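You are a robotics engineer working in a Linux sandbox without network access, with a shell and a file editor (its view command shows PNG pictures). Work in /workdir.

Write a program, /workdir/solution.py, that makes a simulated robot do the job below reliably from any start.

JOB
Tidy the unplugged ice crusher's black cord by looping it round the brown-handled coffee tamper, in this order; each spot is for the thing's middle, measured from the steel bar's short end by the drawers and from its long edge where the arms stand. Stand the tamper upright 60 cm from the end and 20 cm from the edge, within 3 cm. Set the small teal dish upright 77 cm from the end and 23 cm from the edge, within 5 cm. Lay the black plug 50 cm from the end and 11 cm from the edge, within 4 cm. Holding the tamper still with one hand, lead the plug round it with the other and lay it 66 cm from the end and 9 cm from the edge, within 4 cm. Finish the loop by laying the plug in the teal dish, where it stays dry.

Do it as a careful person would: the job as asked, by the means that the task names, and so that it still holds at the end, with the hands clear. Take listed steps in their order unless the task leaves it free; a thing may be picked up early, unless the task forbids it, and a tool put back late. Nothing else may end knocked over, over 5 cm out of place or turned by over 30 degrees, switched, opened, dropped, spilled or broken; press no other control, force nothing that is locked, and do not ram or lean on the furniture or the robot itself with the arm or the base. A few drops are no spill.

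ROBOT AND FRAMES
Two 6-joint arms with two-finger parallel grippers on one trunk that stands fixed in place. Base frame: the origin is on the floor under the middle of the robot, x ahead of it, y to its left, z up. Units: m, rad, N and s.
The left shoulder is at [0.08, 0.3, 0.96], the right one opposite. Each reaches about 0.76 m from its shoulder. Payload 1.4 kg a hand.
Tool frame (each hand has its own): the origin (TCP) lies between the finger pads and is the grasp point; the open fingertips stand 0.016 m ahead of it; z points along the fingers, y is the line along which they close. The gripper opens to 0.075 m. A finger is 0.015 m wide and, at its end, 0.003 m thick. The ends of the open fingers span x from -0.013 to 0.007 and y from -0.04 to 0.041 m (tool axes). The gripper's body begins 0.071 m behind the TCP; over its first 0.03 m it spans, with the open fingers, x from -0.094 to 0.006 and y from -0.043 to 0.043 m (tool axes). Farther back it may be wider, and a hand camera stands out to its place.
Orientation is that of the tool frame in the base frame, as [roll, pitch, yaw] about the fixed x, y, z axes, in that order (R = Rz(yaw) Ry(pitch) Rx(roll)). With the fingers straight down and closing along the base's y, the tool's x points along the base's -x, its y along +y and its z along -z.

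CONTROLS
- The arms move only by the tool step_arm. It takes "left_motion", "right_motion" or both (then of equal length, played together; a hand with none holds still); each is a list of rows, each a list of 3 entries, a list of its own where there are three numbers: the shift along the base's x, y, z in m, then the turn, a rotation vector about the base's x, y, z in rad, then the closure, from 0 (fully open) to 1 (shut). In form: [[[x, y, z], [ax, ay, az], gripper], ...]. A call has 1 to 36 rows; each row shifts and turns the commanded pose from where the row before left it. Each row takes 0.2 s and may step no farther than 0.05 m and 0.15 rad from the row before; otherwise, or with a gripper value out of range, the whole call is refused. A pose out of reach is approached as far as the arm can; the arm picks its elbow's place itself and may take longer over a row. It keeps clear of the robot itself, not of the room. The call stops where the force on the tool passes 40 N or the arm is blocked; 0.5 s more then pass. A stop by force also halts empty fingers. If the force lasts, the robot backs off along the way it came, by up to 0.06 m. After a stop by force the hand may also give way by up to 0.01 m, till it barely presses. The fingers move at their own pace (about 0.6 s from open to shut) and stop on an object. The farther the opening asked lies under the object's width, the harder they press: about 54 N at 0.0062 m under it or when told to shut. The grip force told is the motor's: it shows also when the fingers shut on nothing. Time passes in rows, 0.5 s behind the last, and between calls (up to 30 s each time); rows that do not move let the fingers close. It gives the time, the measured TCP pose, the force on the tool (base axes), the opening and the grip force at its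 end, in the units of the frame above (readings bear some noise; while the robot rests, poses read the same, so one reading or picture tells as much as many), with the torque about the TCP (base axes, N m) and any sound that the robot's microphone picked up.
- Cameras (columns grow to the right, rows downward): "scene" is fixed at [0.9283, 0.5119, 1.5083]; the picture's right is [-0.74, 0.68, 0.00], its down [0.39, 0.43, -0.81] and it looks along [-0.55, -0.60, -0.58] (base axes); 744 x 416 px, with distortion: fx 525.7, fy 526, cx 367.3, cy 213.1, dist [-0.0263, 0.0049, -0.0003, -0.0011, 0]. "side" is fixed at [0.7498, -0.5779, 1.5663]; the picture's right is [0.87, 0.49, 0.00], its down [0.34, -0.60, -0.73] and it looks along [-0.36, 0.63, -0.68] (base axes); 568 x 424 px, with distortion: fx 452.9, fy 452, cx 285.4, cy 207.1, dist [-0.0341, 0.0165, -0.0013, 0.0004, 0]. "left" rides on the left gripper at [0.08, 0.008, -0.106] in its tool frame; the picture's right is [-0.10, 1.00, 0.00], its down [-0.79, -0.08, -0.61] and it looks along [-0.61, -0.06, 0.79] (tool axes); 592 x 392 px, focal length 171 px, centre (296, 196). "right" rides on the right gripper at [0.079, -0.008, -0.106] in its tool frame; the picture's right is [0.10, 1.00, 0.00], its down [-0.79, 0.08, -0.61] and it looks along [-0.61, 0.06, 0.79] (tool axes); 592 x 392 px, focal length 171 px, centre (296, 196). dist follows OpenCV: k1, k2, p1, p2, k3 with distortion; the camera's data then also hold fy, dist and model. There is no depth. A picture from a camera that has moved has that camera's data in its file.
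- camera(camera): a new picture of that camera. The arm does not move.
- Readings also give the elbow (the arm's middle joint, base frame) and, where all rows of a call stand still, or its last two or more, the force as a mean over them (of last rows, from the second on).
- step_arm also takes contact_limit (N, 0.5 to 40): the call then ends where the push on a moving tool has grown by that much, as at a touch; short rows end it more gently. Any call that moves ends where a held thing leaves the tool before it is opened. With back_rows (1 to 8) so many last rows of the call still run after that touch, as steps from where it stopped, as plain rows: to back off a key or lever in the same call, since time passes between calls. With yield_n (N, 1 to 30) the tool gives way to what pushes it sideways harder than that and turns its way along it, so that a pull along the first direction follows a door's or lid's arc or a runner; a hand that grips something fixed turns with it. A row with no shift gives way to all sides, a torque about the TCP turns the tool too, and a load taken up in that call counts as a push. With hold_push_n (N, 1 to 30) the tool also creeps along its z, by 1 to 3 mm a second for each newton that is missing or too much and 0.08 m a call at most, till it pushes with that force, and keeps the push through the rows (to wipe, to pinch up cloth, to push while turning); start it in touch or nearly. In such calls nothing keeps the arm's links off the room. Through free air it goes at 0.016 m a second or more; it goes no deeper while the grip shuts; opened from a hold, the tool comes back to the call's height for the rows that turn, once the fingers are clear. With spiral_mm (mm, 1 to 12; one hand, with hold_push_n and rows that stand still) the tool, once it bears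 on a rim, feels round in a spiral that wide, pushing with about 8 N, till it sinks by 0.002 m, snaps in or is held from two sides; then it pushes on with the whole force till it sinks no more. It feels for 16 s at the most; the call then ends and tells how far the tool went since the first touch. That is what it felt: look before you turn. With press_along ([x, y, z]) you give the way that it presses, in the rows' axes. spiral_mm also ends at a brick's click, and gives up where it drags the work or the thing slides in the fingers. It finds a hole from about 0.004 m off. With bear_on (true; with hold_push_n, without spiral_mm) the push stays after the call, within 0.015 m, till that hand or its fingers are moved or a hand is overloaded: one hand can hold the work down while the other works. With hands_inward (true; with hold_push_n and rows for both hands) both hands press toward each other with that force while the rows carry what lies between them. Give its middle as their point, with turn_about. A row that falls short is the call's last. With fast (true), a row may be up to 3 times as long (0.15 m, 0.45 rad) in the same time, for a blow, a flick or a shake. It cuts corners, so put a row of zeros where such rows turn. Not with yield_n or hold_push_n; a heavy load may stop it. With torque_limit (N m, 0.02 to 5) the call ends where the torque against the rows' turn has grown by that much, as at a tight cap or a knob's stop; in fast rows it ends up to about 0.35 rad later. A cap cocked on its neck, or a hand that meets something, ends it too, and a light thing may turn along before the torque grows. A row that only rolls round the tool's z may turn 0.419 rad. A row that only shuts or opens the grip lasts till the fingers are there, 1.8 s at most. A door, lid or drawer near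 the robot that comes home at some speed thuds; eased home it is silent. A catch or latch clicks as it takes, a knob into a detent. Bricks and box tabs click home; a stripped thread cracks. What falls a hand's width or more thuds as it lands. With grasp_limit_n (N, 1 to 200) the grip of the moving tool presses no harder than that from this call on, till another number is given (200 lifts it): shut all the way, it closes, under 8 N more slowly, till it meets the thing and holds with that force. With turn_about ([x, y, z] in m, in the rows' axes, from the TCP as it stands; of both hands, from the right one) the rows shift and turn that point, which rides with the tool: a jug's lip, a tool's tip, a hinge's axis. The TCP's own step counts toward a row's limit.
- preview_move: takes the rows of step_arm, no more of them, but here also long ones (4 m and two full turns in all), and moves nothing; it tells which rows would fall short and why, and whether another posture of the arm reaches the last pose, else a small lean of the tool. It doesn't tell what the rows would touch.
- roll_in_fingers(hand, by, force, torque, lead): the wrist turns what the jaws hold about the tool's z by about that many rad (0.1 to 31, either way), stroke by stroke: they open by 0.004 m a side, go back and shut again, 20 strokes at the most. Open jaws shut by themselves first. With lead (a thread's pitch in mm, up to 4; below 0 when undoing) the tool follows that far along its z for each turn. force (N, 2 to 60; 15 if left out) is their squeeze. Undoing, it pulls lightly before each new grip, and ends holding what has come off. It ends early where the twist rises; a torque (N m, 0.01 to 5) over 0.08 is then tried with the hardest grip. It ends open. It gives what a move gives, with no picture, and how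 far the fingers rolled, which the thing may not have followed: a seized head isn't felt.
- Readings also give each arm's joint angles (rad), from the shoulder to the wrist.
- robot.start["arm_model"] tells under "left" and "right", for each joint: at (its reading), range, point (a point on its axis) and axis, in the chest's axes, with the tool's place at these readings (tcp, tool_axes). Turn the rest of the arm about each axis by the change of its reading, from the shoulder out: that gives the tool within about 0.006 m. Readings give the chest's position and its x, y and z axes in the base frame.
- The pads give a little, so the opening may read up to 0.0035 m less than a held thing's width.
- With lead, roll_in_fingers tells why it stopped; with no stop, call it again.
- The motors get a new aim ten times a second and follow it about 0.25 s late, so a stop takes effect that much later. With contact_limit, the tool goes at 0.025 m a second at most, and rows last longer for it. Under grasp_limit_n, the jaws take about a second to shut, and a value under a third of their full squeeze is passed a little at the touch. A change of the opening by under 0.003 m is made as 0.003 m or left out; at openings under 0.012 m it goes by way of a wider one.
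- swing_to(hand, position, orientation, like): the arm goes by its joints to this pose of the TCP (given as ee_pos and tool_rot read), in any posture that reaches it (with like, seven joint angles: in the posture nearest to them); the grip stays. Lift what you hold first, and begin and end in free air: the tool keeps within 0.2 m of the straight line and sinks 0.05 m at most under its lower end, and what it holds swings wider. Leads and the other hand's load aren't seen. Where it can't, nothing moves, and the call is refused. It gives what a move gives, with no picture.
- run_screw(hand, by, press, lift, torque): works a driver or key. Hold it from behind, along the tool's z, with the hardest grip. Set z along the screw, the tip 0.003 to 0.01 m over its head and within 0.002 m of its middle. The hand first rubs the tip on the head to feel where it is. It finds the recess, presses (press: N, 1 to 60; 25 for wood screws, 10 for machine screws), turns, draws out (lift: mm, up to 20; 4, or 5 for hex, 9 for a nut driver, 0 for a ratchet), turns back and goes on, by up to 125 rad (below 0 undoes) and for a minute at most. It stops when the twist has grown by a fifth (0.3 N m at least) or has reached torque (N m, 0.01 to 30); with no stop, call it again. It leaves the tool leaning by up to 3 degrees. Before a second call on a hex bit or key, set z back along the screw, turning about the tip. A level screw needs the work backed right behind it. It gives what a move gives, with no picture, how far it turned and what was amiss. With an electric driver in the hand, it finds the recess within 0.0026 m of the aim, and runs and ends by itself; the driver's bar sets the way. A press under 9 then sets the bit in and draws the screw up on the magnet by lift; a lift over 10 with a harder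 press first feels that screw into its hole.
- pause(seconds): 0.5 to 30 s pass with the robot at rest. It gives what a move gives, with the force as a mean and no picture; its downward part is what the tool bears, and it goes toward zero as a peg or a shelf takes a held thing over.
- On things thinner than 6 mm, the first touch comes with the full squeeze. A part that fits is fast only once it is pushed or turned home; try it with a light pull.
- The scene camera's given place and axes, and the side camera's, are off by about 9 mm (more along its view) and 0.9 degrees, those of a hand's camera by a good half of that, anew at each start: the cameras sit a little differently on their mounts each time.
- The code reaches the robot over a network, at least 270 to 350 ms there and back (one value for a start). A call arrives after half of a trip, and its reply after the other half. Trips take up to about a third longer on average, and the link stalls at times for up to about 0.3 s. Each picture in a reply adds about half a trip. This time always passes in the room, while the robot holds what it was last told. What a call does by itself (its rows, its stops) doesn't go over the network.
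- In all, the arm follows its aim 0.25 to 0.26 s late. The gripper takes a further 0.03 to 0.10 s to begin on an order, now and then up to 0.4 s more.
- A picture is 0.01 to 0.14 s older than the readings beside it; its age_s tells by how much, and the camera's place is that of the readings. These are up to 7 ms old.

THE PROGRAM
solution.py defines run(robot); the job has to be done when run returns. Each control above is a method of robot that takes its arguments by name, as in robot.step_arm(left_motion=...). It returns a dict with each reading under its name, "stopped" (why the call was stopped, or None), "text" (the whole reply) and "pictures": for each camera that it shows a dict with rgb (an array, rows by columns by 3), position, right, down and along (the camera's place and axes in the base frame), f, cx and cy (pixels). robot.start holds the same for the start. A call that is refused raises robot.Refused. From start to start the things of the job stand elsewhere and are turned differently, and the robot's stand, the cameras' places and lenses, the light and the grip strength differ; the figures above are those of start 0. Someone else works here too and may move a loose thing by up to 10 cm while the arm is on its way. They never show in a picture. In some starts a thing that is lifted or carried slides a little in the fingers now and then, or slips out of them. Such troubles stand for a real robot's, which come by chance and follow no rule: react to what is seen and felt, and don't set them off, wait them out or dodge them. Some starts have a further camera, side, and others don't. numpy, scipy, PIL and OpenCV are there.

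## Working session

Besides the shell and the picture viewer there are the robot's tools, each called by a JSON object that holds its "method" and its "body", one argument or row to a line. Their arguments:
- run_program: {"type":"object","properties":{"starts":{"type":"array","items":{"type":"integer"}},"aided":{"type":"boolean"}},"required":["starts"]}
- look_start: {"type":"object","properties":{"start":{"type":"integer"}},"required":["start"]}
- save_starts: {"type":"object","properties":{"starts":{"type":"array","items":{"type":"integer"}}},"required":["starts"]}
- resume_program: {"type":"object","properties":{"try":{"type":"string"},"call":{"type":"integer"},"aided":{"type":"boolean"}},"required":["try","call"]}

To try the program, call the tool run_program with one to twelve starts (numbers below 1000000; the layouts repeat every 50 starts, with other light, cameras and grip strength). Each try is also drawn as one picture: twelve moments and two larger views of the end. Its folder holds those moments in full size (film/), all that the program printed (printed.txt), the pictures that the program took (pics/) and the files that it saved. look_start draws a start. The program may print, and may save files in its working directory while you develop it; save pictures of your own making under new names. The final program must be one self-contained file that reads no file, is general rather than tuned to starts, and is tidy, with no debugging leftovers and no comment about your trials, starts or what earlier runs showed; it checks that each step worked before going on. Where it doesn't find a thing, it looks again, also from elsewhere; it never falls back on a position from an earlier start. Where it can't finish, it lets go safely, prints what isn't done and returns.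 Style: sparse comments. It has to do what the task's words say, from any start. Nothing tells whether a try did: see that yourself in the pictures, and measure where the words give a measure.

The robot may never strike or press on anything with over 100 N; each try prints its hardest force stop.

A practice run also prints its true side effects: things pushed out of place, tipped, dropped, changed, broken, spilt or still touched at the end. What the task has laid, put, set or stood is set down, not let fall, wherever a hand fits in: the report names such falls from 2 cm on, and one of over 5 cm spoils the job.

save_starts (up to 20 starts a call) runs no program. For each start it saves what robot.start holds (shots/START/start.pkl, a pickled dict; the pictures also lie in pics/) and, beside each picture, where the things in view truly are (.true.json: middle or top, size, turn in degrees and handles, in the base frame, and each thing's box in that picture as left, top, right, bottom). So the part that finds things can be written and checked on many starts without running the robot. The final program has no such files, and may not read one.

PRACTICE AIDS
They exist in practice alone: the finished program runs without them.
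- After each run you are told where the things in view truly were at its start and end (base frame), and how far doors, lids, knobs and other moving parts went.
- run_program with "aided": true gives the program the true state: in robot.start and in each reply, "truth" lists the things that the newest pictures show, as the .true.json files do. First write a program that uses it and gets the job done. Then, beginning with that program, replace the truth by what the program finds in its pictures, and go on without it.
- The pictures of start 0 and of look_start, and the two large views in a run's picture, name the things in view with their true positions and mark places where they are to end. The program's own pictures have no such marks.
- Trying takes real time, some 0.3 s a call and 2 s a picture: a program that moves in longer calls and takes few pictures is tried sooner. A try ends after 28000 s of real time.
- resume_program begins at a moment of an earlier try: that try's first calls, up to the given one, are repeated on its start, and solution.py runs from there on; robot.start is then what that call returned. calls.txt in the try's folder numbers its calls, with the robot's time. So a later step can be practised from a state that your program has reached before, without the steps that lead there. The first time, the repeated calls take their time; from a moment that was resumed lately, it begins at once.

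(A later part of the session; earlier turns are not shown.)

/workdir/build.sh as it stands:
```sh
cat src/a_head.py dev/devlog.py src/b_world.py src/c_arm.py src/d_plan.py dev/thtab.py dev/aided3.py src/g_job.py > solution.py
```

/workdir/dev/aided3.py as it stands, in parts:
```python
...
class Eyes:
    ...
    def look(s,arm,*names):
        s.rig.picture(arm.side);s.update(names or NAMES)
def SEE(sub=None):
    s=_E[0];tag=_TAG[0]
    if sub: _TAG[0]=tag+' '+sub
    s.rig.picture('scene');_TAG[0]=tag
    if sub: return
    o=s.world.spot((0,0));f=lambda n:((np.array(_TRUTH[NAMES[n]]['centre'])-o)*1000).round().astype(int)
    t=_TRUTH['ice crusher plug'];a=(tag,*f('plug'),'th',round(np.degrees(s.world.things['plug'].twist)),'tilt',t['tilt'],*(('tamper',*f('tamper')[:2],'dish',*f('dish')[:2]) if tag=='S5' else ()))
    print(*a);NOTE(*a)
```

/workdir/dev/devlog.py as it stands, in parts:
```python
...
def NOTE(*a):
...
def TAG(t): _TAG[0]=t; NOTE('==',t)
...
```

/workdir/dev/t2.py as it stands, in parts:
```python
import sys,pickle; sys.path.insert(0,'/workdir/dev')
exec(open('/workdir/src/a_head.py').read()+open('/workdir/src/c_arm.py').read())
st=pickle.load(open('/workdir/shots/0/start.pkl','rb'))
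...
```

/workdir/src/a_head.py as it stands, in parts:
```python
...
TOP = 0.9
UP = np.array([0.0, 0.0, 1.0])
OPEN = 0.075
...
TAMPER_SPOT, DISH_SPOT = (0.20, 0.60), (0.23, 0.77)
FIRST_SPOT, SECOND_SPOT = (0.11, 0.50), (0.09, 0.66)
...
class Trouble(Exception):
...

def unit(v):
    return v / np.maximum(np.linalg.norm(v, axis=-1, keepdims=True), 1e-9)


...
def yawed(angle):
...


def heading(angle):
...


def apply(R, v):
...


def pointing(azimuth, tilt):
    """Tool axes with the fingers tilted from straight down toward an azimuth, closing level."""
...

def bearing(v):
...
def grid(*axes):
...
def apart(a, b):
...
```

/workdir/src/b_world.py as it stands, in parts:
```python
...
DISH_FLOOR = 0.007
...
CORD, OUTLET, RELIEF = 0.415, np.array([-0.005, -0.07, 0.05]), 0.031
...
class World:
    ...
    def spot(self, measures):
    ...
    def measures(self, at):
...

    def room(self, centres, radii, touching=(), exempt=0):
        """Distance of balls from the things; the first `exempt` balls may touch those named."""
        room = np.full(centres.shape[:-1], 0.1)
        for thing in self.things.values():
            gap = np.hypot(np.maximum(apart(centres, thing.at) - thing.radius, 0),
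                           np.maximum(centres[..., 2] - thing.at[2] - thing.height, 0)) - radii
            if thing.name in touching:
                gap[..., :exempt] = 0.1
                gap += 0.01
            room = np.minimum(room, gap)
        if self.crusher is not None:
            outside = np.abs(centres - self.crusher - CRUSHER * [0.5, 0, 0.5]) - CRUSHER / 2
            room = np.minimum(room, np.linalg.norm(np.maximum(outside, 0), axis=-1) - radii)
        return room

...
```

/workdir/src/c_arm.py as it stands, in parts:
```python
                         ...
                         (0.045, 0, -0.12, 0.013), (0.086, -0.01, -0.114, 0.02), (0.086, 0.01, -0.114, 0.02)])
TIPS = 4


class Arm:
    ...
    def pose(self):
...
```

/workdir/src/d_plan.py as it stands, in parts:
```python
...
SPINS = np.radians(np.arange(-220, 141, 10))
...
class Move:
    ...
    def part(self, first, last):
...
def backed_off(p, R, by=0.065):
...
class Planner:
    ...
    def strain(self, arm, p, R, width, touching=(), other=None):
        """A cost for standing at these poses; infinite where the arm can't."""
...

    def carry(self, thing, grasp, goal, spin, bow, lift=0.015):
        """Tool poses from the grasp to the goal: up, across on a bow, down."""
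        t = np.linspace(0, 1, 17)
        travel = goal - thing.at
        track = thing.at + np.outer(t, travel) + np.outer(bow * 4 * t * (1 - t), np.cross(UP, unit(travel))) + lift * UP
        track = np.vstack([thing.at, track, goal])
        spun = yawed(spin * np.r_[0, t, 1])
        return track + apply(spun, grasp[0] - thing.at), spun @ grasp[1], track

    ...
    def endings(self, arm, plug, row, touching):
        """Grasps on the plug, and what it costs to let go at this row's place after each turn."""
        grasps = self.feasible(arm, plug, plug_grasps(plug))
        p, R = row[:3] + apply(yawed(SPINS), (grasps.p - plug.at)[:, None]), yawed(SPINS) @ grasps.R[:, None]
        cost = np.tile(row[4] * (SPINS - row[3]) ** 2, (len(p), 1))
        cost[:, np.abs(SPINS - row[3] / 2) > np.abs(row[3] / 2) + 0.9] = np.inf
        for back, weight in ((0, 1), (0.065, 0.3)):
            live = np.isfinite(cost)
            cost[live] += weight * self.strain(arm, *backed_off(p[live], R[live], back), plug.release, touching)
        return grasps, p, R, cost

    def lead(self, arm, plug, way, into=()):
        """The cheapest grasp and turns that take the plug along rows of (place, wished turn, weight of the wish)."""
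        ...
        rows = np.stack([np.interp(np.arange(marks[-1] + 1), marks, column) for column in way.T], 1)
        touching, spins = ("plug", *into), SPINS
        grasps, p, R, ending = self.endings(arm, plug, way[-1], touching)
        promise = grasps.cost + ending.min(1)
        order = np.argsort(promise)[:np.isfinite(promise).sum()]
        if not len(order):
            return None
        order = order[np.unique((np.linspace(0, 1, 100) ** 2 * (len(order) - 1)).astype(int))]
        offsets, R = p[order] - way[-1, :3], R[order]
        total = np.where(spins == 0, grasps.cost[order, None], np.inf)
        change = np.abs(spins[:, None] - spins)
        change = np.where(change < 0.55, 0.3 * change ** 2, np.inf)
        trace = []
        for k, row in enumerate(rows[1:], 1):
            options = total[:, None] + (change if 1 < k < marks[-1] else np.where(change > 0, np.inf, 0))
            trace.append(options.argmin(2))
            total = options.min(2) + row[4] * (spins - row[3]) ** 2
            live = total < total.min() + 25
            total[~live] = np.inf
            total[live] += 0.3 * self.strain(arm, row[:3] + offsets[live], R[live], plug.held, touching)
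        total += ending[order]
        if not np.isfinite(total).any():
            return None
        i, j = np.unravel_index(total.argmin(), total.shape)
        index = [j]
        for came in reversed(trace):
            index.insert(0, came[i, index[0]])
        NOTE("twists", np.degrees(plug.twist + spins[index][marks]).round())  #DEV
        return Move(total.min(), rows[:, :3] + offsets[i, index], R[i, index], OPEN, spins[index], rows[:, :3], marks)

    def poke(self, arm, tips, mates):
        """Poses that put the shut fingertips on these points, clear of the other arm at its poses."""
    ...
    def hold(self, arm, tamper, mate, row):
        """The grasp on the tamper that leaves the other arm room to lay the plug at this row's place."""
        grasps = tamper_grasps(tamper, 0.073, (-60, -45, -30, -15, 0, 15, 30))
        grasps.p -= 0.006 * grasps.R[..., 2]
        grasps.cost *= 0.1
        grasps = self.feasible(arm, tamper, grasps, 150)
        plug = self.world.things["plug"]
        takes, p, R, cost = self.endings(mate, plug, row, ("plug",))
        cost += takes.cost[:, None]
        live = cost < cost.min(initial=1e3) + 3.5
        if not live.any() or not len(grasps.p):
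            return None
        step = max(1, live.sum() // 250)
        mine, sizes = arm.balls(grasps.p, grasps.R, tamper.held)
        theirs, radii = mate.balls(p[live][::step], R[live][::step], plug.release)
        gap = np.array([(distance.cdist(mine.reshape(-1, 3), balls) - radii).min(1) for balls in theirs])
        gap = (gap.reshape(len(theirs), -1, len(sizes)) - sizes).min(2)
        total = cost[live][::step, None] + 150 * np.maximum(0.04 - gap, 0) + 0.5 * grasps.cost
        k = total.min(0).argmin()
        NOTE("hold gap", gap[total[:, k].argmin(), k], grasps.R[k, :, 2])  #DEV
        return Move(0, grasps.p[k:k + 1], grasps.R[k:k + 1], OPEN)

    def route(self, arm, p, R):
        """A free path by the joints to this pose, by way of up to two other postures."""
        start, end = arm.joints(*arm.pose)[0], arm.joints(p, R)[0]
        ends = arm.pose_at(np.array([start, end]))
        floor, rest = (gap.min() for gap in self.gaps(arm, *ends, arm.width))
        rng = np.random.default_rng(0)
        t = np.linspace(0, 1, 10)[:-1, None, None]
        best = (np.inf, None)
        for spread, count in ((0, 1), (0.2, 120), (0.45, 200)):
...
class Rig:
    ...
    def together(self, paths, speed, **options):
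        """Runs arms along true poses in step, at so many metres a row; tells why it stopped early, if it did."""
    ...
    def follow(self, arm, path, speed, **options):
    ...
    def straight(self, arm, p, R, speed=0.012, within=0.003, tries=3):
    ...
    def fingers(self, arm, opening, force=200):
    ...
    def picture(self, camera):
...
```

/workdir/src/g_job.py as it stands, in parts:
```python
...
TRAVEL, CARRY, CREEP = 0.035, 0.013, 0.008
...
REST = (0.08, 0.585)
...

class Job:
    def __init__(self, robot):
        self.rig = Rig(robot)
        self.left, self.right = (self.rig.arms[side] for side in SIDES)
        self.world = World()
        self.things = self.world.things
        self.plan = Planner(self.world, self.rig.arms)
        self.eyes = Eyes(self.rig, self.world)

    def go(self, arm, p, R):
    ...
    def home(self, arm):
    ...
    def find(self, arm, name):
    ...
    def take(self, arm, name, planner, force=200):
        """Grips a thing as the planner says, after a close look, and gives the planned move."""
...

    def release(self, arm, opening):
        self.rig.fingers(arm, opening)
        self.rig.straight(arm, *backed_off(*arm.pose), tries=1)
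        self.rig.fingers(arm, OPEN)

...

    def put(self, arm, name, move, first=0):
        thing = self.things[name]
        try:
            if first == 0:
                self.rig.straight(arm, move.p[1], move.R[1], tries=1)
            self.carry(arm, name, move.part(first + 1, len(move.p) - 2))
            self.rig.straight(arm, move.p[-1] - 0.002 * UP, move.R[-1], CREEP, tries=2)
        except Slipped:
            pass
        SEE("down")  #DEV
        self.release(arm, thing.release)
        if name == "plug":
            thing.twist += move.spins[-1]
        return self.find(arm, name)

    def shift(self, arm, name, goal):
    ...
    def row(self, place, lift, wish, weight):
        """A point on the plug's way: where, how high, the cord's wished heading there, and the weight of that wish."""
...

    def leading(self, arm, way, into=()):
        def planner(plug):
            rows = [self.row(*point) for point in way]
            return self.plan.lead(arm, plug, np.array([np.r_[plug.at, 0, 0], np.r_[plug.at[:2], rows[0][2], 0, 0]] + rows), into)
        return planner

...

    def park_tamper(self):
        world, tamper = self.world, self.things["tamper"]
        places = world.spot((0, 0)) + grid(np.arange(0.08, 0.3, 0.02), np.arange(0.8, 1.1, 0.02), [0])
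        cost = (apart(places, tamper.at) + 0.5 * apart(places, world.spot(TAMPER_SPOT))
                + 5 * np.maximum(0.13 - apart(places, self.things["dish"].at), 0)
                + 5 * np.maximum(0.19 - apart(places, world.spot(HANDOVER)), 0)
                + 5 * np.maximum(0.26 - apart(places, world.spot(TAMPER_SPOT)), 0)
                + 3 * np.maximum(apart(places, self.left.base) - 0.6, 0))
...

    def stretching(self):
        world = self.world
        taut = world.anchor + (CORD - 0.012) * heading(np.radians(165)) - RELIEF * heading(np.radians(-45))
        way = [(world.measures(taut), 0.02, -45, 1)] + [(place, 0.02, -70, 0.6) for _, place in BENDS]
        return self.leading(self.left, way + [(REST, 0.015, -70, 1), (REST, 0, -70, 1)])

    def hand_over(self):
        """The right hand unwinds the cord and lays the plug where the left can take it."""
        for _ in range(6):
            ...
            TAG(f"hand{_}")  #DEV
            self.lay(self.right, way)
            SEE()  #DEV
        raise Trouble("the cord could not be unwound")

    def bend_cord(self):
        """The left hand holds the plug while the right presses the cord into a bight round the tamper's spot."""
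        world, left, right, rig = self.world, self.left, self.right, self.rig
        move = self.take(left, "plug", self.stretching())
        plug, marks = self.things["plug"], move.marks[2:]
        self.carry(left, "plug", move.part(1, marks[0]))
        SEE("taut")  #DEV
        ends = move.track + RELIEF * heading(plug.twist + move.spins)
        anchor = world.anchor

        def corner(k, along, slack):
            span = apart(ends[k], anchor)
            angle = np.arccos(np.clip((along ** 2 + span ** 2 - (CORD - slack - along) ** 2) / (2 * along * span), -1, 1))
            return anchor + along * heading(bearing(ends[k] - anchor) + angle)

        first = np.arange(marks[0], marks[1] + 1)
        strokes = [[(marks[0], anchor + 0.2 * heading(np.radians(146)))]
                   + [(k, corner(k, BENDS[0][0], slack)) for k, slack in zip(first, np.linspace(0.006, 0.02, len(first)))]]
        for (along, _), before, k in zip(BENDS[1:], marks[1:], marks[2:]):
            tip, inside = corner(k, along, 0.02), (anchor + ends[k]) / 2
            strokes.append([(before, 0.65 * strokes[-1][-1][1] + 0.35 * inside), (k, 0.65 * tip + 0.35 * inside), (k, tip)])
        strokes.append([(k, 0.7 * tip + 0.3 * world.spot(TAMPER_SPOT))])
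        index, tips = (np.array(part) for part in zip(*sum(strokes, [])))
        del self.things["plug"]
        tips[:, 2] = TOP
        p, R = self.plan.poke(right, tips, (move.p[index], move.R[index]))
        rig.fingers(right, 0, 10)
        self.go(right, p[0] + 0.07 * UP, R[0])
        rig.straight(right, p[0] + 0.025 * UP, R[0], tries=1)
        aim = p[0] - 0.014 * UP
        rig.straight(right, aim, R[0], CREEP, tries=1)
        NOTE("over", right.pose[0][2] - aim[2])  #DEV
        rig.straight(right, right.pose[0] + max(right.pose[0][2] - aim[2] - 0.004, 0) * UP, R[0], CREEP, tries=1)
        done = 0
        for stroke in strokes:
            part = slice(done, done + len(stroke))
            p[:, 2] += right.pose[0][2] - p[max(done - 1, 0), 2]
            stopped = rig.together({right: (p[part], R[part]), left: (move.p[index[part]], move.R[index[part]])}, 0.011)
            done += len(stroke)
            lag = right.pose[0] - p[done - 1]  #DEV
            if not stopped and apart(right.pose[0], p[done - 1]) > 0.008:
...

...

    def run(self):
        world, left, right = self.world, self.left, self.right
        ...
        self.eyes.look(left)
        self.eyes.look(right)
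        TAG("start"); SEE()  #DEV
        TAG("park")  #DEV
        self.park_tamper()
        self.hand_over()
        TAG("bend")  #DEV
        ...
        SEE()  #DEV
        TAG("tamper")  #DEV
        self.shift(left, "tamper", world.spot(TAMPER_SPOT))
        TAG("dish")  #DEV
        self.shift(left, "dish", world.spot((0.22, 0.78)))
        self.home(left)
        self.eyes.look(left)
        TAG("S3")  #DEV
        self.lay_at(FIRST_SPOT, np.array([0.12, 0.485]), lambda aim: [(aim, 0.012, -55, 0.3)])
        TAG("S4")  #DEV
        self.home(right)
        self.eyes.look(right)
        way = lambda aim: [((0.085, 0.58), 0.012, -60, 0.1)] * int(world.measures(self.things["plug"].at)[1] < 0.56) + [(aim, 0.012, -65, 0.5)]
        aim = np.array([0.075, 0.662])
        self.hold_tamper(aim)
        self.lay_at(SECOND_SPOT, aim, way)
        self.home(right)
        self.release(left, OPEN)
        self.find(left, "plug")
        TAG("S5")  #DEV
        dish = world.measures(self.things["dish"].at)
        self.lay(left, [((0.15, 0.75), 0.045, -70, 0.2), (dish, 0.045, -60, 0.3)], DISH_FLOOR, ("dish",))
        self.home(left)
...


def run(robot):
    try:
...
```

```bash
cd /workdir; python3 - <<'E'
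p='/workdir/src/b_world.py';s=open(p).read()
s=s.replace('''    def room(self''','''    def tethered(self, at, twists):
        """The nearest places that the cord lets the plug have at these twists."""
        out = (at + RELIEF * heading(twists) - self.anchor) * [1, 1, 0]
        bend = np.abs(twists - bearing(-out))
        reach = CORD - 0.016 - 0.022 * (bend - np.sin(bend))
        return at - unit(out) * np.maximum(apart(out, 0) - reach, 0)[:, None]

    def room(self''')
open(p,'w').write(s)
p='/workdir/src/d_plan.py';s=open(p).read()
s=s.replace('''        p, R = row[:3] + apply(yawed(SPINS), (grasps.p - plug.at)[:, None]), yawed(SPINS) @ grasps.R[:, None]
''','''        p = self.world.tethered(row[:3], plug.twist + SPINS) + apply(yawed(SPINS), (grasps.p - plug.at)[:, None])
        R = yawed(SPINS) @ grasps.R[:, None]
''')
s=s.replace('''        offsets, R = p[order] - way[-1, :3], R[order]
''','''        places = np.array([self.world.tethered(row[:3], plug.twist + spins) for row in rows])
        places[:2] = rows[:2, None, :3]
        offsets, R = p[order] - places[-1], R[order]
''')
s=s.replace("self.strain(arm, row[:3] + offsets[live], R[live], plug.held, touching)","self.strain(arm, (places[k] + offsets)[live], R[live], plug.held, touching)")
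s=s.replace("        return Move(total.min(), rows[:, :3] + offsets[i, index], R[i, index], OPEN, spins[index], rows[:, :3], marks)","        track = places[np.arange(len(rows)), index]\n        return Move(total.min(), track + offsets[i, index], R[i, index], OPEN, spins[index], track, marks)")
s=s.replace("        return Move(0, grasps.p[k:k + 1]","        return Move(total[:, k].min(), grasps.p[k:k + 1]")
open(p,'w').write(s)
p='/workdir/src/a_head.py';s=open(p).read()
s=s.replace('''def unit(''','''class Displaced(Trouble):
    pass


def unit(''',1)
open(p,'w').write(s)

p='/workdir/src/g_job.py';s=open(p).read()
a=s.index('REST =');b=s.index('class Job')
s=s[:a]+'''REST = (0.09, 0.58)
AIMS = {"tamper": (TAMPER_SPOT, 0.017), "dish": ((0.222, 0.778), 0.028)}


'''+s[b:]
a=s.index('    def release(');b=s.index('    def carry(')
s=s[:a]+'''    def release(self, arm, opening, rise=0.0):
        self.rig.fingers(arm, opening)
        p, R = arm.pose
        self.rig.follow(arm, (np.array([p + rise * UP, backed_off(p, R)[0] + rise * UP]), np.array([R, R])), CARRY)
        self.rig.fingers(arm, OPEN)

'''+s[b:]
s=s.replace("    def put(self, arm, name, move, first=0):","    def put(self, arm, name, move, first=0, rise=0.0):")
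s=s.replace("        self.release(arm, thing.release)\n","        self.release(arm, min(OPEN, arm.width + thing.release - thing.held), rise)\n")
a=s.index('    def leading(');b=s.index('    def park_tamper')
s=s[:a]+'''    def leading(self, arm, *ways, floor=0.0, into=()):
        """A planner for the first of these ways that the arm can go."""
        def planner(plug):
            for way in ways:
                rows = [self.row(*point) for point in way + [(way[-1][0], floor, *way[-1][2:])]]
                move = self.plan.lead(arm, plug, np.array([np.r_[plug.at, 0, 0], np.r_[plug.at[:2], rows[0][2], 0, 0]] + rows), into)
                if move:
                    return move
                NOTE("way fails")  #DEV
            return None
        return planner

    def lay(self, arm, *ways):
        return self.put(arm, "plug", self.take(arm, "plug", self.leading(arm, *ways)))

    def misplaced(self, name):
        return apart(self.things[name].at, self.world.spot(AIMS[name][0])) > AIMS[name][1]

    def stand(self, name):
        for _ in range(4):
            if not self.misplaced(name):
                return
            self.shift(self.left, name, self.world.spot(AIMS[name][0]))
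        raise Trouble(f"the {name} is not on its spot")

'''+s[b:]
a=s.index('    def stretching(');b=s.index('    def hand_over')
s=s[:a]+'''    def stretching(self):
        taut = self.world.measures(self.world.anchor + (CORD + RELIEF) * heading(np.radians(163)))
        way = [(taut, 0.02, -45, 1), ((0.13, 0.61), 0.02, -70, 0.6)]
        rest = [(REST, 0.015, -60, 0.6)]
        return self.leading(self.left, way + [((0.16, 0.57), 0.02, -70, 0.2)] + rest, way + rest,
                            [way[0], ((0.08, 0.6), 0.02, -70, 0.6)] + rest)

'''+s[b:]
a=s.index('    def bend_cord(');b=s.index('    def run(self)')
s=s[:a]+'''    def bend_cord(self):
        """The left hand holds the plug while the right presses the cord into a bight round the tamper's spot."""
        left, right, rig, anchor = self.left, self.right, self.rig, self.world.anchor
        move = self.take(left, "plug", self.stretching())
        plug, (taut, bent) = self.things["plug"], move.marks[2:4]
        self.carry(left, "plug", move.part(1, taut))
        SEE("taut")  #DEV
        index = np.r_[taut, taut:bent + 1, bent]
        ends = (move.track + RELIEF * heading(plug.twist + move.spins))[index]
        span, near, far = apart(ends, anchor), 0.21, np.linspace(0.19, 0.18, len(index))
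        angle = np.arccos(np.clip((near ** 2 + span ** 2 - far ** 2) / (2 * near * span), -1, 1))
        tips = anchor + near * heading(bearing(ends - anchor) + angle)
        tips[0] = anchor + near * heading(bearing(ends[0] - anchor) - 0.35)
        tips[-1] += 0.05 * unit(unit(anchor - tips[-1]) + unit(ends[-1] - tips[-1]))
        tips[:, 2] = TOP
        del self.things["plug"]
        p, R = self.plan.poke(right, tips, (move.p[index], move.R[index]))
        rig.fingers(right, 0, 10)
        self.go(right, p[0] + 0.07 * UP, R[0])
        rig.straight(right, p[0] + 0.025 * UP, R[0], tries=1)
        aim = p[0] - 0.014 * UP
        rig.straight(right, aim, R[0], CREEP, tries=1)
        NOTE("over", right.pose[0][2] - aim[2])  #DEV
        rig.straight(right, right.pose[0] + max(right.pose[0][2] - aim[2] - 0.004, 0) * UP, R[0], CREEP, tries=1)
        p[:, 2] += right.pose[0][2] - p[0, 2]
        stopped = rig.together({right: (p[1:-1], R[1:-1]), left: move.part(taut, bent)}, 0.011)
        NOTE("lag", right.pose[0] - p[-2], left.pose[0] - move.p[bent], stopped)  #DEV
        SEE("push")  #DEV
        rig.straight(right, right.pose[0] + p[-1] - p[-2] + 0.01 * UP, R[-1], tries=1)
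        self.release(right, 0, 0.04)
        self.home(right)
        self.things["plug"] = plug
        self.put(left, "plug", move, bent)
        self.home(left)

    def lay_at(self, spot, aim, ways):
        for _ in range(3):
            plug = self.lay(self.right, *ways(aim))
            miss = self.world.measures(plug.at) - spot
            SEE()  #DEV
            if np.linalg.norm(miss) < 0.03:
                return
            aim = aim - np.clip(0.4 * miss, -0.02, 0.02)
        print("not within")

    def lay_first(self):
        def ways(aim):
            return [[(over, 0.015, -50, 0.05), (aim, 0.012, -50, 0.3)] for over in ((0.225, 0.435), (0.2, 0.44), (0.16, 0.46))]
        self.lay_at(FIRST_SPOT, np.array([0.115, 0.495]), ways)

    def hold_tamper(self, aims):
        """Takes hold of the tamper; gives the first aim for the plug at which both hands have room."""
        chosen = None

        def planner(tamper):
            nonlocal chosen
            if self.misplaced("tamper"):
                raise Displaced("the tamper is not on its spot")
            holds = [(self.plan.hold(self.left, tamper, self.right, self.row(aim, 0, -65, 1.5)), aim, rank)
                     for rank, aim in enumerate(aims)]
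            hold, chosen, _ = min((h for h in holds if h[0]), key=lambda h: h[0].cost + 1.2 * h[2], default=(None,) * 3)
            return hold

        for _ in range(3):
            self.stand("tamper")
            try:
                self.take(self.left, "tamper", planner, 20)
                return np.array(chosen)
            except Displaced:
                print("displaced")  #DEV
                continue
        raise Trouble("the tamper could not be held")

    def lead_round(self):
        def ways(aim):
            start = [((0.085, 0.58), 0.012, -60, 0.1)] * int(self.world.measures(self.things["plug"].at)[1] < 0.56)
            return [start + detour + [(aim, 0.012, -65, 0.5)] for detour in ([(aim + (-0.05, 0.01), 0.012, -60, 0.1)], [])]
        aim = self.hold_tamper([(0.078, 0.664), (0.07, 0.653), (0.072, 0.64)])
        NOTE("aim", aim)  #DEV
        self.lay_at(SECOND_SPOT, aim, ways)
        self.home(self.right)
        self.release(self.left, OPEN)

    def lay_in_dish(self):
        self.find(self.left, "plug")
        way = [((0.15, 0.75), 0.045, -70, 0.2), (self.world.measures(self.things["dish"].at), 0.045, -60, 0.3)]
        move = self.take(self.left, "plug", self.leading(self.left, way, floor=DISH_FLOOR + 0.008, into=("dish",)))
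        self.put(self.left, "plug", move, rise=0.025)

'''+s[b:]
a=s.index('        TAG("tamper")');b=s.index('def run(robot)')
s=s[:a]+'''        TAG("tamper")  #DEV
        self.stand("tamper")
        TAG("dish")  #DEV
        self.stand("dish")
        self.home(left)
        self.eyes.look(left)
        TAG("S3")  #DEV
        self.lay_first()
        TAG("S4")  #DEV
        self.home(right)
        self.eyes.look(right)
        self.lead_round()
        TAG("S5")  #DEV
        self.lay_in_dish()
        self.home(left)
        self.eyes.look(left)
        self.eyes.look(right)
        SEE()  #DEV


'''+s[b:]
s=s.replace('''            self.lay(self.right, way)
            SEE()  #DEV
''','''            self.lay(self.right, way)
            SEE()  #DEV
            self.go(self.right, *self.eyes.vantage(self.right, self.world.spot((0.14, 0.66))));self.rig.picture("right")  #DEV
''')
s=s.replace('''        TAG("start"); SEE()  #DEV
''','''        TAG("start"); SEE()  #DEV
        self.go(right, *self.eyes.vantage(right, 0.6 * self.things["plug"].at + 0.4 * world.spot((0.25, 0.55))));self.rig.picture("right")  #DEV
        self.home(right)  #DEV
''')
s=s.replace('''        self.eyes.look(right)
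        SEE()  #DEV
        TAG("tamper")''','''        self.go(right, *self.eyes.vantage(right, world.spot((0.19, 0.5))));self.rig.picture("right");self.home(right)  #DEV
        self.eyes.look(right)
        SEE()  #DEV
        TAG("tamper")''')
open(p,'w').write(s)
p='/workdir/dev/aided3.py';s=open(p).read()
s=s.replace('''def SEE(''','''    def vantage(s,arm,at): return Planner(s.world,s.rig.arms).vantage(arm,at)
def SEE(''')
open(p,'w').write(s)
p='/workdir/src/d_plan.py';s=open(p).read()
s=s.replace('''    def route(''','''    def vantage(self, arm, at, far=0.27, aside=0.0):
        """A pose from which the hand's camera looks steeply down on a place, past the fingers."""
        swing, steep, off = np.radians(grid(np.arange(-60, 61, 15), np.arange(15, 66, 5), np.arange(4, 25, 4))).T
        azimuth = bearing(at - arm.base) + swing
        R = pointing(azimuth, steep - off)
        p = at - far * pointing(azimuth, steep)[..., 2] - apply(R, CAMERA)
        cost = self.strain(arm, p, R, OPEN) + 2 * steep + 6 * (off - 0.2) ** 2 + (swing - aside) ** 2
        cost += 100 * np.maximum(TOP + 0.1 - p[:, 2], 0)
        if np.isfinite(cost.min()) or far > 0.6:
            return p[cost.argmin()], R[cost.argmin()]
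        return self.vantage(arm, at, far + 0.06, aside)

    def route(''')
open(p,'w').write(s)
p='/workdir/src/c_arm.py';s=open(p).read()
s=s.replace("TIPS = 4\n","TIPS = 4\nCAMERA = np.array([0.08, 0, -0.106])\n")
open(p,'w').write(s)
E
sh build.sh; export OMP_NUM_THREADS=1; python3 dev/mock.py 1 > /tmp/mock.txt; grep -v 'S5 220' /tmp/mock.txt; grep -c 'way fails' /tmp/mock/*/notes.txt | grep -v ':0' | tr '\n' ' '; grep -h '^aim' /tmp/mock/*/notes.txt | sort | uniq -c
```

```text
0 310s 187 calls cpu 5: S5 222 778 26 th -46 tilt 7 tamper 200 600 dish 222 778
1 328s 205 calls cpu 11: S5 222 778 23 th -54 tilt 19 tamper 200 600 dish 222 778
2 295s 185 calls cpu 10: S5 222 778 26 th -61 tilt 2 tamper 200 600 dish 222 778
3 367s 224 calls cpu 9: S5 222 778 20 th -56 tilt 30 tamper 200 600 dish 222 778
4 369s 224 calls cpu 6: S5 222 778 20 th -58 tilt 32 tamper 200 600 dish 222 778
5 339s 205 calls cpu 8: S5 222 778 22 th -51 tilt 29 tamper 200 600 dish 222 778
6 333s 205 calls cpu 10: S5 222 778 24 th -62 tilt 17 tamper 200 600 dish 222 778
7 296s 185 calls cpu 9: S5 222 778 26 th -55 tilt 6 tamper 200 600 dish 222 778
8 307s 186 calls cpu 8: S5 222 778 25 th -56 tilt 21 tamper 200 600 dish 222 778
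9 300s 186 calls cpu 8: S5 222 778 26 th -59 tilt 8 tamper 200 600 dish 222 778
10 335s 205 calls cpu 7: S5 222 778 24 th -51 tilt 13 tamper 200 600 dish 222 778
11 293s 185 calls cpu 7: S5 222 778 26 th -56 tilt 5 tamper 200 600 dish 222 778
12 298s 185 calls cpu 6: S5 222 778 24 th -57 tilt 31 tamper 200 600 dish 222 778
13 296s 185 calls cpu 7: S5 222 778 26 th -55 tilt 1 tamper 200 600 dish 222 778
14 335s 205 calls cpu 8: S5 222 778 24 th -54 tilt 5 tamper 200 600 dish 222 778
15 294s 185 calls cpu 5: S5 222 778 26 th -57 tilt 1 tamper 200 600 dish 222 778
16 294s 185 calls cpu 5: S5 222 778 26 th -55 tilt 5 tamper 200 600 dish 222 778
17 297s 185 calls cpu 6: S5 222 778 26 th -61 tilt 8 tamper 200 600 dish 222 778
18 304s 186 calls cpu 7: S5 222 778 26 th -58 tilt 6 tamper 200 600 dish 222 778
19 334s 205 calls cpu 7: S5 222 778 24 th -60 tilt 9 tamper 200 600 dish 222 778
20 366s 224 calls cpu 6: S5 222 778 22 th -56 tilt 9 tamper 200 600 dish 222 778
21 301s 186 calls cpu 6: S5 222 778 24 th -58 tilt 30 tamper 200 600 dish 222 778
22 303s 186 calls cpu 6: S5 222 778 26 th -57 tilt 6 tamper 200 600 dish 222 778
23 331s 205 calls cpu 9: S5 222 778 24 th -55 tilt 9 tamper 200 600 dish 222 778
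24 335s 205 calls cpu 7: S5 222 778 22 th -59 tilt 27 tamper 200 600 dish 222 778
25 339s 205 calls cpu 6: S5 222 778 24 th -63 tilt 4 tamper 200 600 dish 222 778
26 298s 186 calls cpu 9: S5 222 778 26 th -54 tilt 7 tamper 200 600 dish 222 778
27 368s 224 calls cpu 9: S5 222 778 20 th -64 tilt 29 tamper 200 600 dish 222 778
28 299s 185 calls cpu 7: S5 222 778 25 th -58 tilt 26 tamper 200 600 dish 222 778
29 298s 186 calls cpu 8: S5 222 778 26 th -57 tilt 6 tamper 200 600 dish 222 778
30 333s 205 calls cpu 9: S5 222 778 22 th -63 tilt 27 tamper 200 600 dish 222 778
31 337s 205 calls cpu 7: S5 222 778 24 th -61 tilt 26 tamper 200 600 dish 222 778
32 334s 205 calls cpu 8: S5 222 778 23 th -66 tilt 20 tamper 200 600 dish 222 778
33 306s 186 calls cpu 7: S5 222 778 26 th -62 tilt 8 tamper 200 600 dish 222 778
34 296s 185 calls cpu 8: S5 222 778 26 th -61 tilt 5 tamper 200 600 dish 222 778
35 297s 185 calls cpu 6: S5 222 778 26 th -56 tilt 0 tamper 200 600 dish 222 778
36 305s 186 calls cpu 5: S5 222 778 26 th -55 tilt 7 tamper 200 600 dish 222 778
37 297s 185 calls cpu 5: S5 222 778 26 th -61 tilt 1 tamper 200 600 dish 222 778
38 293s 185 calls cpu 7: S5 222 778 26 th -57 tilt 3 tamper 200 600 dish 222 778
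39 307s 186 calls cpu 5: S5 222 778 26 th -56 tilt 7 tamper 200 600 dish 222 778
40 298s 186 calls cpu 9: S5 222 778 26 th -60 tilt 6 tamper 200 600 dish 222 778
41 302s 186 calls cpu 5: S5 222 778 26 th -61 tilt 9 tamper 200 600 dish 222 778
42 295s 186 calls cpu 9: S5 222 778 26 th -55 tilt 1 tamper 200 600 dish 222 778
43 295s 185 calls cpu 8: S5 222 778 26 th -62 tilt 24 tamper 200 600 dish 222 778
44 336s 205 calls cpu 5: S5 222 778 23 th -56 tilt 25 tamper 200 600 dish 222 778
45 40s 27 calls cpu 0: Not done: the right hand can't move the plug
46 370s 224 calls cpu 8: S5 222 778 22 th -57 tilt 7 tamper 200 600 dish 222 778
47 335s 205 calls cpu 6: S5 222 778 24 th -54 tilt 7 tamper 200 600 dish 222 778
48 298s 185 calls cpu 9: S5 222 778 26 th -58 tilt 10 tamper 200 600 dish 222 778
49 306s 186 calls cpu 8: S5 222 778 26 th -59 tilt 10 tamper 200 600 dish 222 778
/tmp/mock/0/notes.txt:2 /tmp/mock/15/notes.txt:2 /tmp/mock/16/notes.txt:2 /tmp/mock/20/notes.txt:2 /tmp/mock/36/notes.txt:2 /tmp/mock/37/notes.txt:2 /tmp/mock/39/notes.txt:2 /tmp/mock/4/notes.txt:2 /tmp/mock/41/notes.txt:2 /tmp/mock/44/notes.txt:2 /tmp/mock/45/notes.txt:1 /tmp/mock/47/notes.txt:2      19 aim [0.07  0.653]
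     30 aim [0.078 0.664]
```

{"method": "run_program", "body": {
  "starts": [0,81,10,17,74,20,55,62],
  "aided": true
}}

```text
start 0: the program ran to its end; ended at 352 s after 214 calls; force stops 1, the hardest at 40 N; side effects: none; picture: runs/021_start0/film.png
truly, at the start (base frame, m): coffee tamper middle [0.514, -0.041, 0.944], turned 91.0 degrees; steel bar top top [0.83, 0.45, 0.9], turned -90.0 degrees; olive dish middle [0.598, 0.223, 0.918], turned -88.0 degrees; ice crusher plug middle [0.594, -0.268, 0.921], turned 154.0 degrees; copper jigger middle [0.55, -0.4, 0.943], turned 90.0 degrees; ice crusher cord middle [0.671, -0.119, 0.913]; spoon drawer middle [0.673, -0.4, 0.722], slid to 0.0 (shut 0.0, open 0.46); ice maker flap middle [0.441, 0.665, 0.671], turned to -0.0 degrees (shut 0.0, open 95.0); juice cupboard door middle [0.46, 0.139, 0.474], turned to 0.0 degrees (shut 0.0, open 105.0)
truly, at the end (base frame, m): coffee tamper middle [0.657, -0.092, 0.944], turned 132.0 degrees; steel bar top top [0.83, 0.45, 0.9], turned -90.0 degrees; olive dish middle [0.678, 0.089, 0.918], turned -77.0 degrees; ice crusher plug middle [0.554, -0.218, 0.922], turned 32.0 degrees; ice crusher cord middle [0.679, -0.152, 0.92]; ice crusher middle [0.895, -0.1, 1.06], turned 90.0 degrees; copper jigger middle [0.55, -0.4, 0.943], turned 90.0 degrees; crushed ice bin middle [0.939, -0.1, 0.973], turned 90.0 degrees; ice crusher hopper drawer middle [0.927, -0.1, 1.161], slid to 0.0 (shut 0.0, open 0.17); spoon drawer middle [0.673, -0.4, 0.722], slid to 0.0 (shut 0.0, open 0.46)
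truly, parts that move: spoon drawer slides from 0 (shut) to 460 (open) mm: 0 at the start, 0 to 0 on the way, 0 at the end; ice maker flap turns from 0 (shut) to 95 (open) degrees: -0 at the start, -0 to -0 on the way, -0 at the end; juice cupboard door turns from 0 (shut) to 105 (open) degrees: 0 at the start, 0 to 0 on the way, 0 at the end; ice crusher hopper drawer slides from 0 (shut) to 170 (open) mm: 0 at the start, 0 to 0 on the way, 0 at the end
start 139 425 21 th 64 tilt 7
hand0 71 735 21 th -23 tilt 5
bend 77 591 21 th 0 tilt 1
carry stopped in row 3 (left hand): the held thing left the tool; the commanded pose is now the measured one
S3 94 457 21 th -20 tilt 45
S3 98 469 21 th -27 tilt 44
S3 104 503 21 th -35 tilt 43
Not done: the left hand can't move the tamper

start 81: the program ran to its end; ended at 370 s after 219 calls; force stops 0; side effects: none; picture: runs/021_start81/film.png
truly, at the start (base frame, m): coffee tamper middle [0.533, 0.015, 0.944], turned 73.0 degrees; steel bar top top [0.78, 0.5, 0.9], turned -90.0 degrees; olive dish middle [0.513, 0.263, 0.918], turned 63.0 degrees; ice crusher plug middle [0.688, -0.127, 0.921], turned -91.0 degrees; copper jigger middle [0.5, -0.35, 0.943], turned 90.0 degrees; spoon drawer middle [0.623, -0.35, 0.722], slid to 0.0 (shut 0.0, open 0.46); juice carton middle [0.515, 0.288, 0.596], turned -92.0 degrees; juice carton middle [0.512, 0.378, 0.596], turned -89.0 degrees; juice carton middle [0.512, 0.171, 0.596], turned -93.0 degrees; ice crusher cord middle [0.62, -0.066, 0.914]; juice cupboard door middle [0.41, 0.189, 0.474], turned to 0.0 degrees (shut 0.0, open 105.0)
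truly, at the end (base frame, m): coffee tamper middle [0.609, -0.042, 0.944], turned 74.0 degrees; steel bar top top [0.78, 0.5, 0.9], turned -90.0 degrees; olive dish middle [0.634, 0.133, 0.918], turned 71.0 degrees; ice crusher plug middle [0.633, 0.123, 0.92], turned -10.0 degrees; copper jigger middle [0.5, -0.35, 0.943], turned 90.0 degrees; lid middle [0.512, 0.378, 0.711], turned -89.0 degrees; lid middle [0.515, 0.288, 0.711], turned -92.0 degrees; ice crusher cord middle [0.609, -0.038, 0.949]
truly, parts that move: spoon drawer slides from 0 (shut) to 460 (open) mm: 0 at the start, 0 to 0 on the way, 0 at the end; juice cupboard door turns from 0 (shut) to 105 (open) degrees: 0 at the start, 0 to 0 on the way, 0 at the end; ice crusher hopper drawer slides from 0 (shut) to 170 (open) mm: 0 at the start, 0 to 0 on the way, 0 at the end
start 283 516 21 th 179 tilt 26
hand0 118 685 17 th 105 tilt 44
hand1 63 756 16 th 47 tilt 45
bend 95 579 16 th -55 tilt 47
S3 115 499 17 th -42 tilt 51
S4 87 658 16 th -59 tilt 45
S5 228 766 20 th -100 tilt 43 tamper 204 601 dish 229 776

start 10: the program ran to its end; ended at 351 s after 201 calls; force stops 0; side effects: none; picture: runs/021_start10/film.png
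truly, at the start (base frame, m): coffee tamper middle [0.483, 0.141, 0.944], turned -159.0 degrees; steel bar top top [0.78, 0.45, 0.9], turned -90.0 degrees; olive dish middle [0.548, 0.298, 0.918], turned -54.0 degrees; ice crusher plug middle [0.675, -0.264, 0.921], turned -111.0 degrees; copper jigger middle [0.5, -0.4, 0.943], turned 90.0 degrees; ice crusher cord middle [0.617, -0.153, 0.915]; juice carton middle [0.512, 0.328, 0.596], turned -89.0 degrees; juice carton middle [0.515, 0.238, 0.596], turned -92.0 degrees; spoon drawer middle [0.623, -0.4, 0.722], slid to 0.0 (shut 0.0, open 0.46); juice carton middle [0.512, 0.121, 0.596], turned -93.0 degrees; ice maker flap middle [0.391, 0.665, 0.671], turned to -0.0 degrees (shut 0.0, open 95.0)
truly, at the end (base frame, m): coffee tamper middle [0.607, -0.094, 0.944], turned -174.0 degrees; steel bar top top [0.78, 0.45, 0.9], turned -90.0 degrees; olive dish middle [0.637, 0.086, 0.918], turned -54.0 degrees; ice crusher plug middle [0.632, 0.088, 0.927], turned -121.0 degrees; copper jigger middle [0.5, -0.4, 0.943], turned 90.0 degrees; ice crusher cord middle [0.616, -0.087, 0.955]; lid middle [0.512, 0.328, 0.711], turned -89.0 degrees
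truly, parts that move: spoon drawer slides from 0 (shut) to 460 (open) mm: 0 at the start, 0 to 0 on the way, 0 at the end; ice maker flap turns from 0 (shut) to 95 (open) degrees: -0 at the start, -0 to -0 on the way, -0 at the end; ice crusher hopper drawer slides from 0 (shut) to 170 (open) mm: 0 at the start, 0 to 0 on the way, 0 at the end; ice crusher switch turns from 0 (shut) to 44 (open) degrees: -0 at the start, -0 to -0 on the way, -0 at the end
start 270 429 21 th 159 tilt 13
carry stopped in row 19 (right hand): the held thing left the tool; the commanded pose is now the measured one
hand0 13 683 15 th 37 tilt 30
bend 95 597 18 th -89 tilt 88
S3 109 501 18 th -69 tilt 85
S4 108 654 18 th -85 tilt 90
S5 227 781 27 th -211 tilt 90 tamper 202 599 dish 232 779

start 17: the program ran to its end; ended at 369 s after 213 calls; force stops 0; side effects: none; picture: runs/021_start17/film.png
truly, at the start (base frame, m): coffee tamper middle [0.484, -0.064, 0.944], turned -87.0 degrees; steel bar top top [0.73, 0.4, 0.9], turned -90.0 degrees; olive dish middle [0.625, 0.174, 0.918], turned 30.0 degrees; ice crusher plug middle [0.561, -0.307, 0.921], turned -11.0 degrees; copper jigger middle [0.45, -0.45, 0.943], turned 90.0 degrees; ice crusher cord middle [0.632, -0.333, 0.914]; juice carton middle [0.462, 0.278, 0.596], turned -89.0 degrees; spoon drawer middle [0.573, -0.45, 0.722], slid to 0.0 (shut 0.0, open 0.46); ice maker flap middle [0.341, 0.615, 0.671], turned to -0.0 degrees (shut 0.0, open 95.0); juice carton middle [0.462, 0.071, 0.596], turned -93.0 degrees
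truly, at the end (base frame, m): coffee tamper middle [0.554, -0.144, 0.944], turned -87.0 degrees; steel bar top top [0.73, 0.4, 0.9], turned -90.0 degrees; olive dish middle [0.578, 0.03, 0.918], turned 24.0 degrees; ice crusher plug middle [0.582, 0.021, 0.925], turned -20.0 degrees; copper jigger middle [0.45, -0.45, 0.943], turned 90.0 degrees; ice crusher cord middle [0.559, -0.147, 0.921]; teaspoon middle [0.442, -0.325, 0.692], turned -78.0 degrees
truly, parts that move: spoon drawer slides from 0 (shut) to 460 (open) mm: 0 at the start, 0 to 0 on the way, 0 at the end; ice maker flap turns from 0 (shut) to 95 (open) degrees: -0 at the start, -0 to -0 on the way, -0 at the end; ice crusher hopper drawer slides from 0 (shut) to 170 (open) mm: 0 at the start, 0 to 0 on the way, 0 at the end; napkin drawer slides from 0 (shut) to 460 (open) mm: 0 at the start, 0 to 0 on the way, 0 at the end
start 206 436 21 th -101 tilt 8
hand0 120 647 21 th -108 tilt 9
bend 92 571 21 th -84 tilt 6
S3 119 493 21 th -73 tilt 3
displaced
S4 71 641 21 th -85 tilt 6
S5 227 764 25 th -110 tilt 4 tamper 199 599 dish 223 773

start 74: the program ran to its end; ended at 358 s after 213 calls; force stops 0; side effects: none; picture: runs/021_start74/film.png
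truly, at the start (base frame, m): coffee tamper middle [0.542, 0.104, 0.944], turned -78.0 degrees; steel bar top top [0.73, 0.5, 0.9], turned -90.0 degrees; olive dish middle [0.446, 0.305, 0.918], turned -172.0 degrees; ice crusher plug middle [0.582, -0.169, 0.919], turned -59.0 degrees; copper jigger middle [0.45, -0.35, 0.943], turned 90.0 degrees; ice crusher cord middle [0.545, -0.113, 0.915]; spoon drawer middle [0.573, -0.35, 0.722], slid to 0.0 (shut 0.0, open 0.46); juice carton middle [0.465, 0.288, 0.596], turned -92.0 degrees; juice carton middle [0.462, 0.378, 0.596], turned -89.0 degrees; juice carton middle [0.462, 0.171, 0.596], turned -93.0 degrees; juice cupboard door middle [0.36, 0.189, 0.474], turned to 0.0 degrees (shut 0.0, open 105.0)
truly, at the end (base frame, m): coffee tamper middle [0.552, -0.053, 0.944], turned -72.0 degrees; steel bar top top [0.73, 0.5, 0.9], turned -90.0 degrees; olive dish middle [0.583, 0.134, 0.918], turned -166.0 degrees; ice crusher plug middle [0.587, 0.128, 0.927], turned -18.0 degrees; copper jigger middle [0.45, -0.35, 0.943], turned 90.0 degrees; ice crusher cord middle [0.563, -0.033, 0.936]
truly, parts that move: spoon drawer slides from 0 (shut) to 460 (open) mm: 0 at the start, 0 to 0 on the way, 0 at the end; juice cupboard door turns from 0 (shut) to 105 (open) degrees: 0 at the start, 0 to 0 on the way, 0 at the end; ice crusher hopper drawer slides from 0 (shut) to 170 (open) mm: 0 at the start, 0 to 0 on the way, 0 at the end; ice crusher switch turns from 0 (shut) to 44 (open) degrees: -0 at the start, -0 to -0 on the way, -0 at the end; napkin drawer slides from 0 (shut) to 460 (open) mm: 0 at the start, 0 to 0 on the way, 0 at the end
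start 227 474 19 th 211 tilt 27
hand0 113 721 20 th 113 tilt 23
hand1 37 763 21 th 31 tilt 27
bend 80 575 20 th -68 tilt 23
S3 112 498 20 th -52 tilt 24
S4 76 673 20 th -77 tilt 24
S5 232 771 27 th -108 tilt 14 tamper 197 590 dish 228 777

start 20: the program ran to its end; ended at 404 s after 238 calls; force stops 0; side effects: none; picture: runs/021_start20/film.png
truly, at the start (base frame, m): coffee tamper middle [0.502, -0.124, 0.944], turned 15.0 degrees; steel bar top top [0.78, 0.4, 0.9], turned -90.0 degrees; olive dish middle [0.583, 0.275, 0.918], turned 88.0 degrees; ice crusher plug middle [0.642, -0.34, 0.921], turned -46.0 degrees; copper jigger middle [0.5, -0.45, 0.943], turned 90.0 degrees; ice crusher cord middle [0.599, -0.274, 0.913]; spoon drawer middle [0.623, -0.45, 0.722], slid to 0.0 (shut 0.0, open 0.46); ice maker flap middle [0.391, 0.615, 0.671], turned to -0.0 degrees (shut 0.0, open 95.0)
truly, at the end (base frame, m): coffee tamper middle [0.607, -0.145, 0.944], turned 14.0 degrees; steel bar top top [0.78, 0.4, 0.9], turned -90.0 degrees; olive dish middle [0.63, 0.036, 0.918], turned 100.0 degrees; ice crusher plug middle [0.628, 0.026, 0.923], turned 5.0 degrees; copper jigger middle [0.5, -0.45, 0.943], turned 90.0 degrees; ice crusher cord middle [0.61, -0.138, 0.936]; lid middle [0.512, 0.278, 0.711], turned -89.0 degrees
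truly, parts that move: spoon drawer slides from 0 (shut) to 460 (open) mm: 0 at the start, 0 to 0 on the way, 0 at the end; ice maker flap turns from 0 (shut) to 95 (open) degrees: -0 at the start, -0 to -0 on the way, -0 at the end; ice crusher hopper drawer slides from 0 (shut) to 170 (open) mm: 0 at the start, 0 to 0 on the way, 0 at the end
start 237 403 21 th 224 tilt 9
hand0 117 680 21 th 147 tilt 35
hand1 57 703 16 th 86 tilt 45
hand2 82 743 16 th 60 tilt 45
bend 96 572 16 th -39 tilt 45
S3 112 497 16 th -25 tilt 45
S4 76 650 16 th -39 tilt 45
S5 223 769 23 th -85 tilt 31 tamper 202 598 dish 225 779

start 55: the program ran to its end; ended at 250 s after 151 calls; force stops 0; side effects: none; picture: runs/021_start55/film.png
truly, at the start (base frame, m): coffee tamper middle [0.507, 0.002, 0.944], turned -143.0 degrees; steel bar top top [0.78, 0.45, 0.9], turned -90.0 degrees; olive dish middle [0.657, 0.281, 0.918], turned 51.0 degrees; ice crusher plug middle [0.652, -0.191, 0.919], turned 9.0 degrees; copper jigger middle [0.5, -0.4, 0.943], turned 90.0 degrees; ice crusher cord middle [0.63, -0.201, 0.923]; spoon drawer middle [0.623, -0.4, 0.722], slid to 0.0 (shut 0.0, open 0.46); bar spoon middle [0.661, -0.37, 0.689], turned -97.0 degrees; ice maker flap middle [0.391, 0.665, 0.671], turned to -0.0 degrees (shut 0.0, open 95.0)
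truly, at the end (base frame, m): coffee tamper middle [0.631, 0.164, 0.944], turned -143.0 degrees; steel bar top top [0.78, 0.45, 0.9], turned -90.0 degrees; olive dish middle [0.657, 0.281, 0.918], turned 51.0 degrees; ice crusher plug middle [0.548, -0.053, 0.92], turned -29.0 degrees; ice crusher cord middle [0.597, -0.07, 0.925]; ice crusher middle [0.845, -0.1, 1.06], turned 90.0 degrees; copper jigger middle [0.5, -0.4, 0.943], turned 90.0 degrees; ice crusher hopper drawer middle [0.877, -0.1, 1.161], slid to 0.0 (shut 0.0, open 0.17); crushed ice bin middle [0.889, -0.1, 0.973], turned 90.0 degrees
truly, parts that move: spoon drawer slides from 0 (shut) to 460 (open) mm: 0 at the start, 0 to 0 on the way, 0 at the end; ice maker flap turns from 0 (shut) to 95 (open) degrees: -0 at the start, -0 to -0 on the way, -0 at the end; ice crusher hopper drawer slides from 0 (shut) to 170 (open) mm: 0 at the start, 0 to 0 on the way, 0 at the end; ice crusher switch turns from 0 (shut) to 44 (open) degrees: -0 at the start, -0 to -0 on the way, -0 at the end
start 247 502 19 th 279 tilt 29
hand0 148 647 20 th 242 tilt 43
hand1 145 651 20 th 238 tilt 43
hand2 142 635 20 th 243 tilt 43
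hand3 145 641 20 th 241 tilt 43
hand4 143 639 20 th 242 tilt 43
hand5 143 640 20 th 241 tilt 43
Not done: the cord could not be unwound

start 62: the program ran to its end; ended at 307 s after 177 calls; force stops 1, the hardest at 40 N; side effects: tamper is still touched; picture: runs/021_start62/film.png
truly, at the start (base frame, m): coffee tamper middle [0.49, -0.011, 0.944], turned -141.0 degrees; steel bar top top [0.78, 0.45, 0.9], turned -90.0 degrees; olive dish middle [0.618, 0.172, 0.918], turned -47.0 degrees; ice crusher plug middle [0.659, -0.305, 0.919], turned 83.0 degrees; copper jigger middle [0.5, -0.4, 0.943], turned 90.0 degrees; fork middle [0.504, -0.513, 0.696], turned -108.0 degrees; juice carton middle [0.512, 0.328, 0.596], turned -89.0 degrees; spoon drawer middle [0.623, -0.4, 0.722], slid to 0.0 (shut 0.0, open 0.46); juice carton middle [0.515, 0.238, 0.596], turned -92.0 degrees; ice crusher cord middle [0.703, -0.234, 0.953]; juice carton middle [0.512, 0.121, 0.596], turned -93.0 degrees; ice maker flap middle [0.391, 0.665, 0.671], turned to -0.0 degrees (shut 0.0, open 95.0)
truly, at the end (base frame, m): coffee tamper middle [0.602, -0.105, 0.944], turned -142.0 degrees; steel bar top top [0.78, 0.45, 0.9], turned -90.0 degrees; olive dish middle [0.634, 0.084, 0.918], turned -46.0 degrees; ice crusher plug middle [0.55, -0.041, 0.919], turned -1.0 degrees; ice crusher cord middle [0.587, -0.146, 0.954]; ice crusher middle [0.845, -0.1, 1.06], turned 90.0 degrees; crushed ice bin middle [0.889, -0.1, 0.973], turned 90.0 degrees; copper jigger middle [0.5, -0.4, 0.943], turned 90.0 degrees; ice crusher hopper drawer middle [0.877, -0.1, 1.161], slid to 0.0 (shut 0.0, open 0.17); spoon drawer middle [0.623, -0.4, 0.722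], slid to 0.0 (shut 0.0, open 0.46); juice carton middle [0.512, 0.121, 0.596], turned -93.0 degrees
truly, parts that move: spoon drawer slides from 0 (shut) to 460 (open) mm: 0 at the start, 0 to 0 on the way, 0 at the end; ice maker flap turns from 0 (shut) to 95 (open) degrees: -0 at the start, -0 to -0 on the way, -0 at the end; ice crusher hopper drawer slides from 0 (shut) to 170 (open) mm: 0 at the start, 0 to 0 on the way, 0 at the end; napkin drawer slides from 0 (shut) to 460 (open) mm: 0 at the start, 0 to 0 on the way, 0 at the end
start 254 388 19 th -7 tilt 31
hand0 102 720 20 th -98 tilt 43
bend 121 553 19 th -70 tilt 30
S3 108 490 21 th -37 tilt 35
S4 145 652 19 th -91 tilt 29
Not done: the right hand can't move the plug
```

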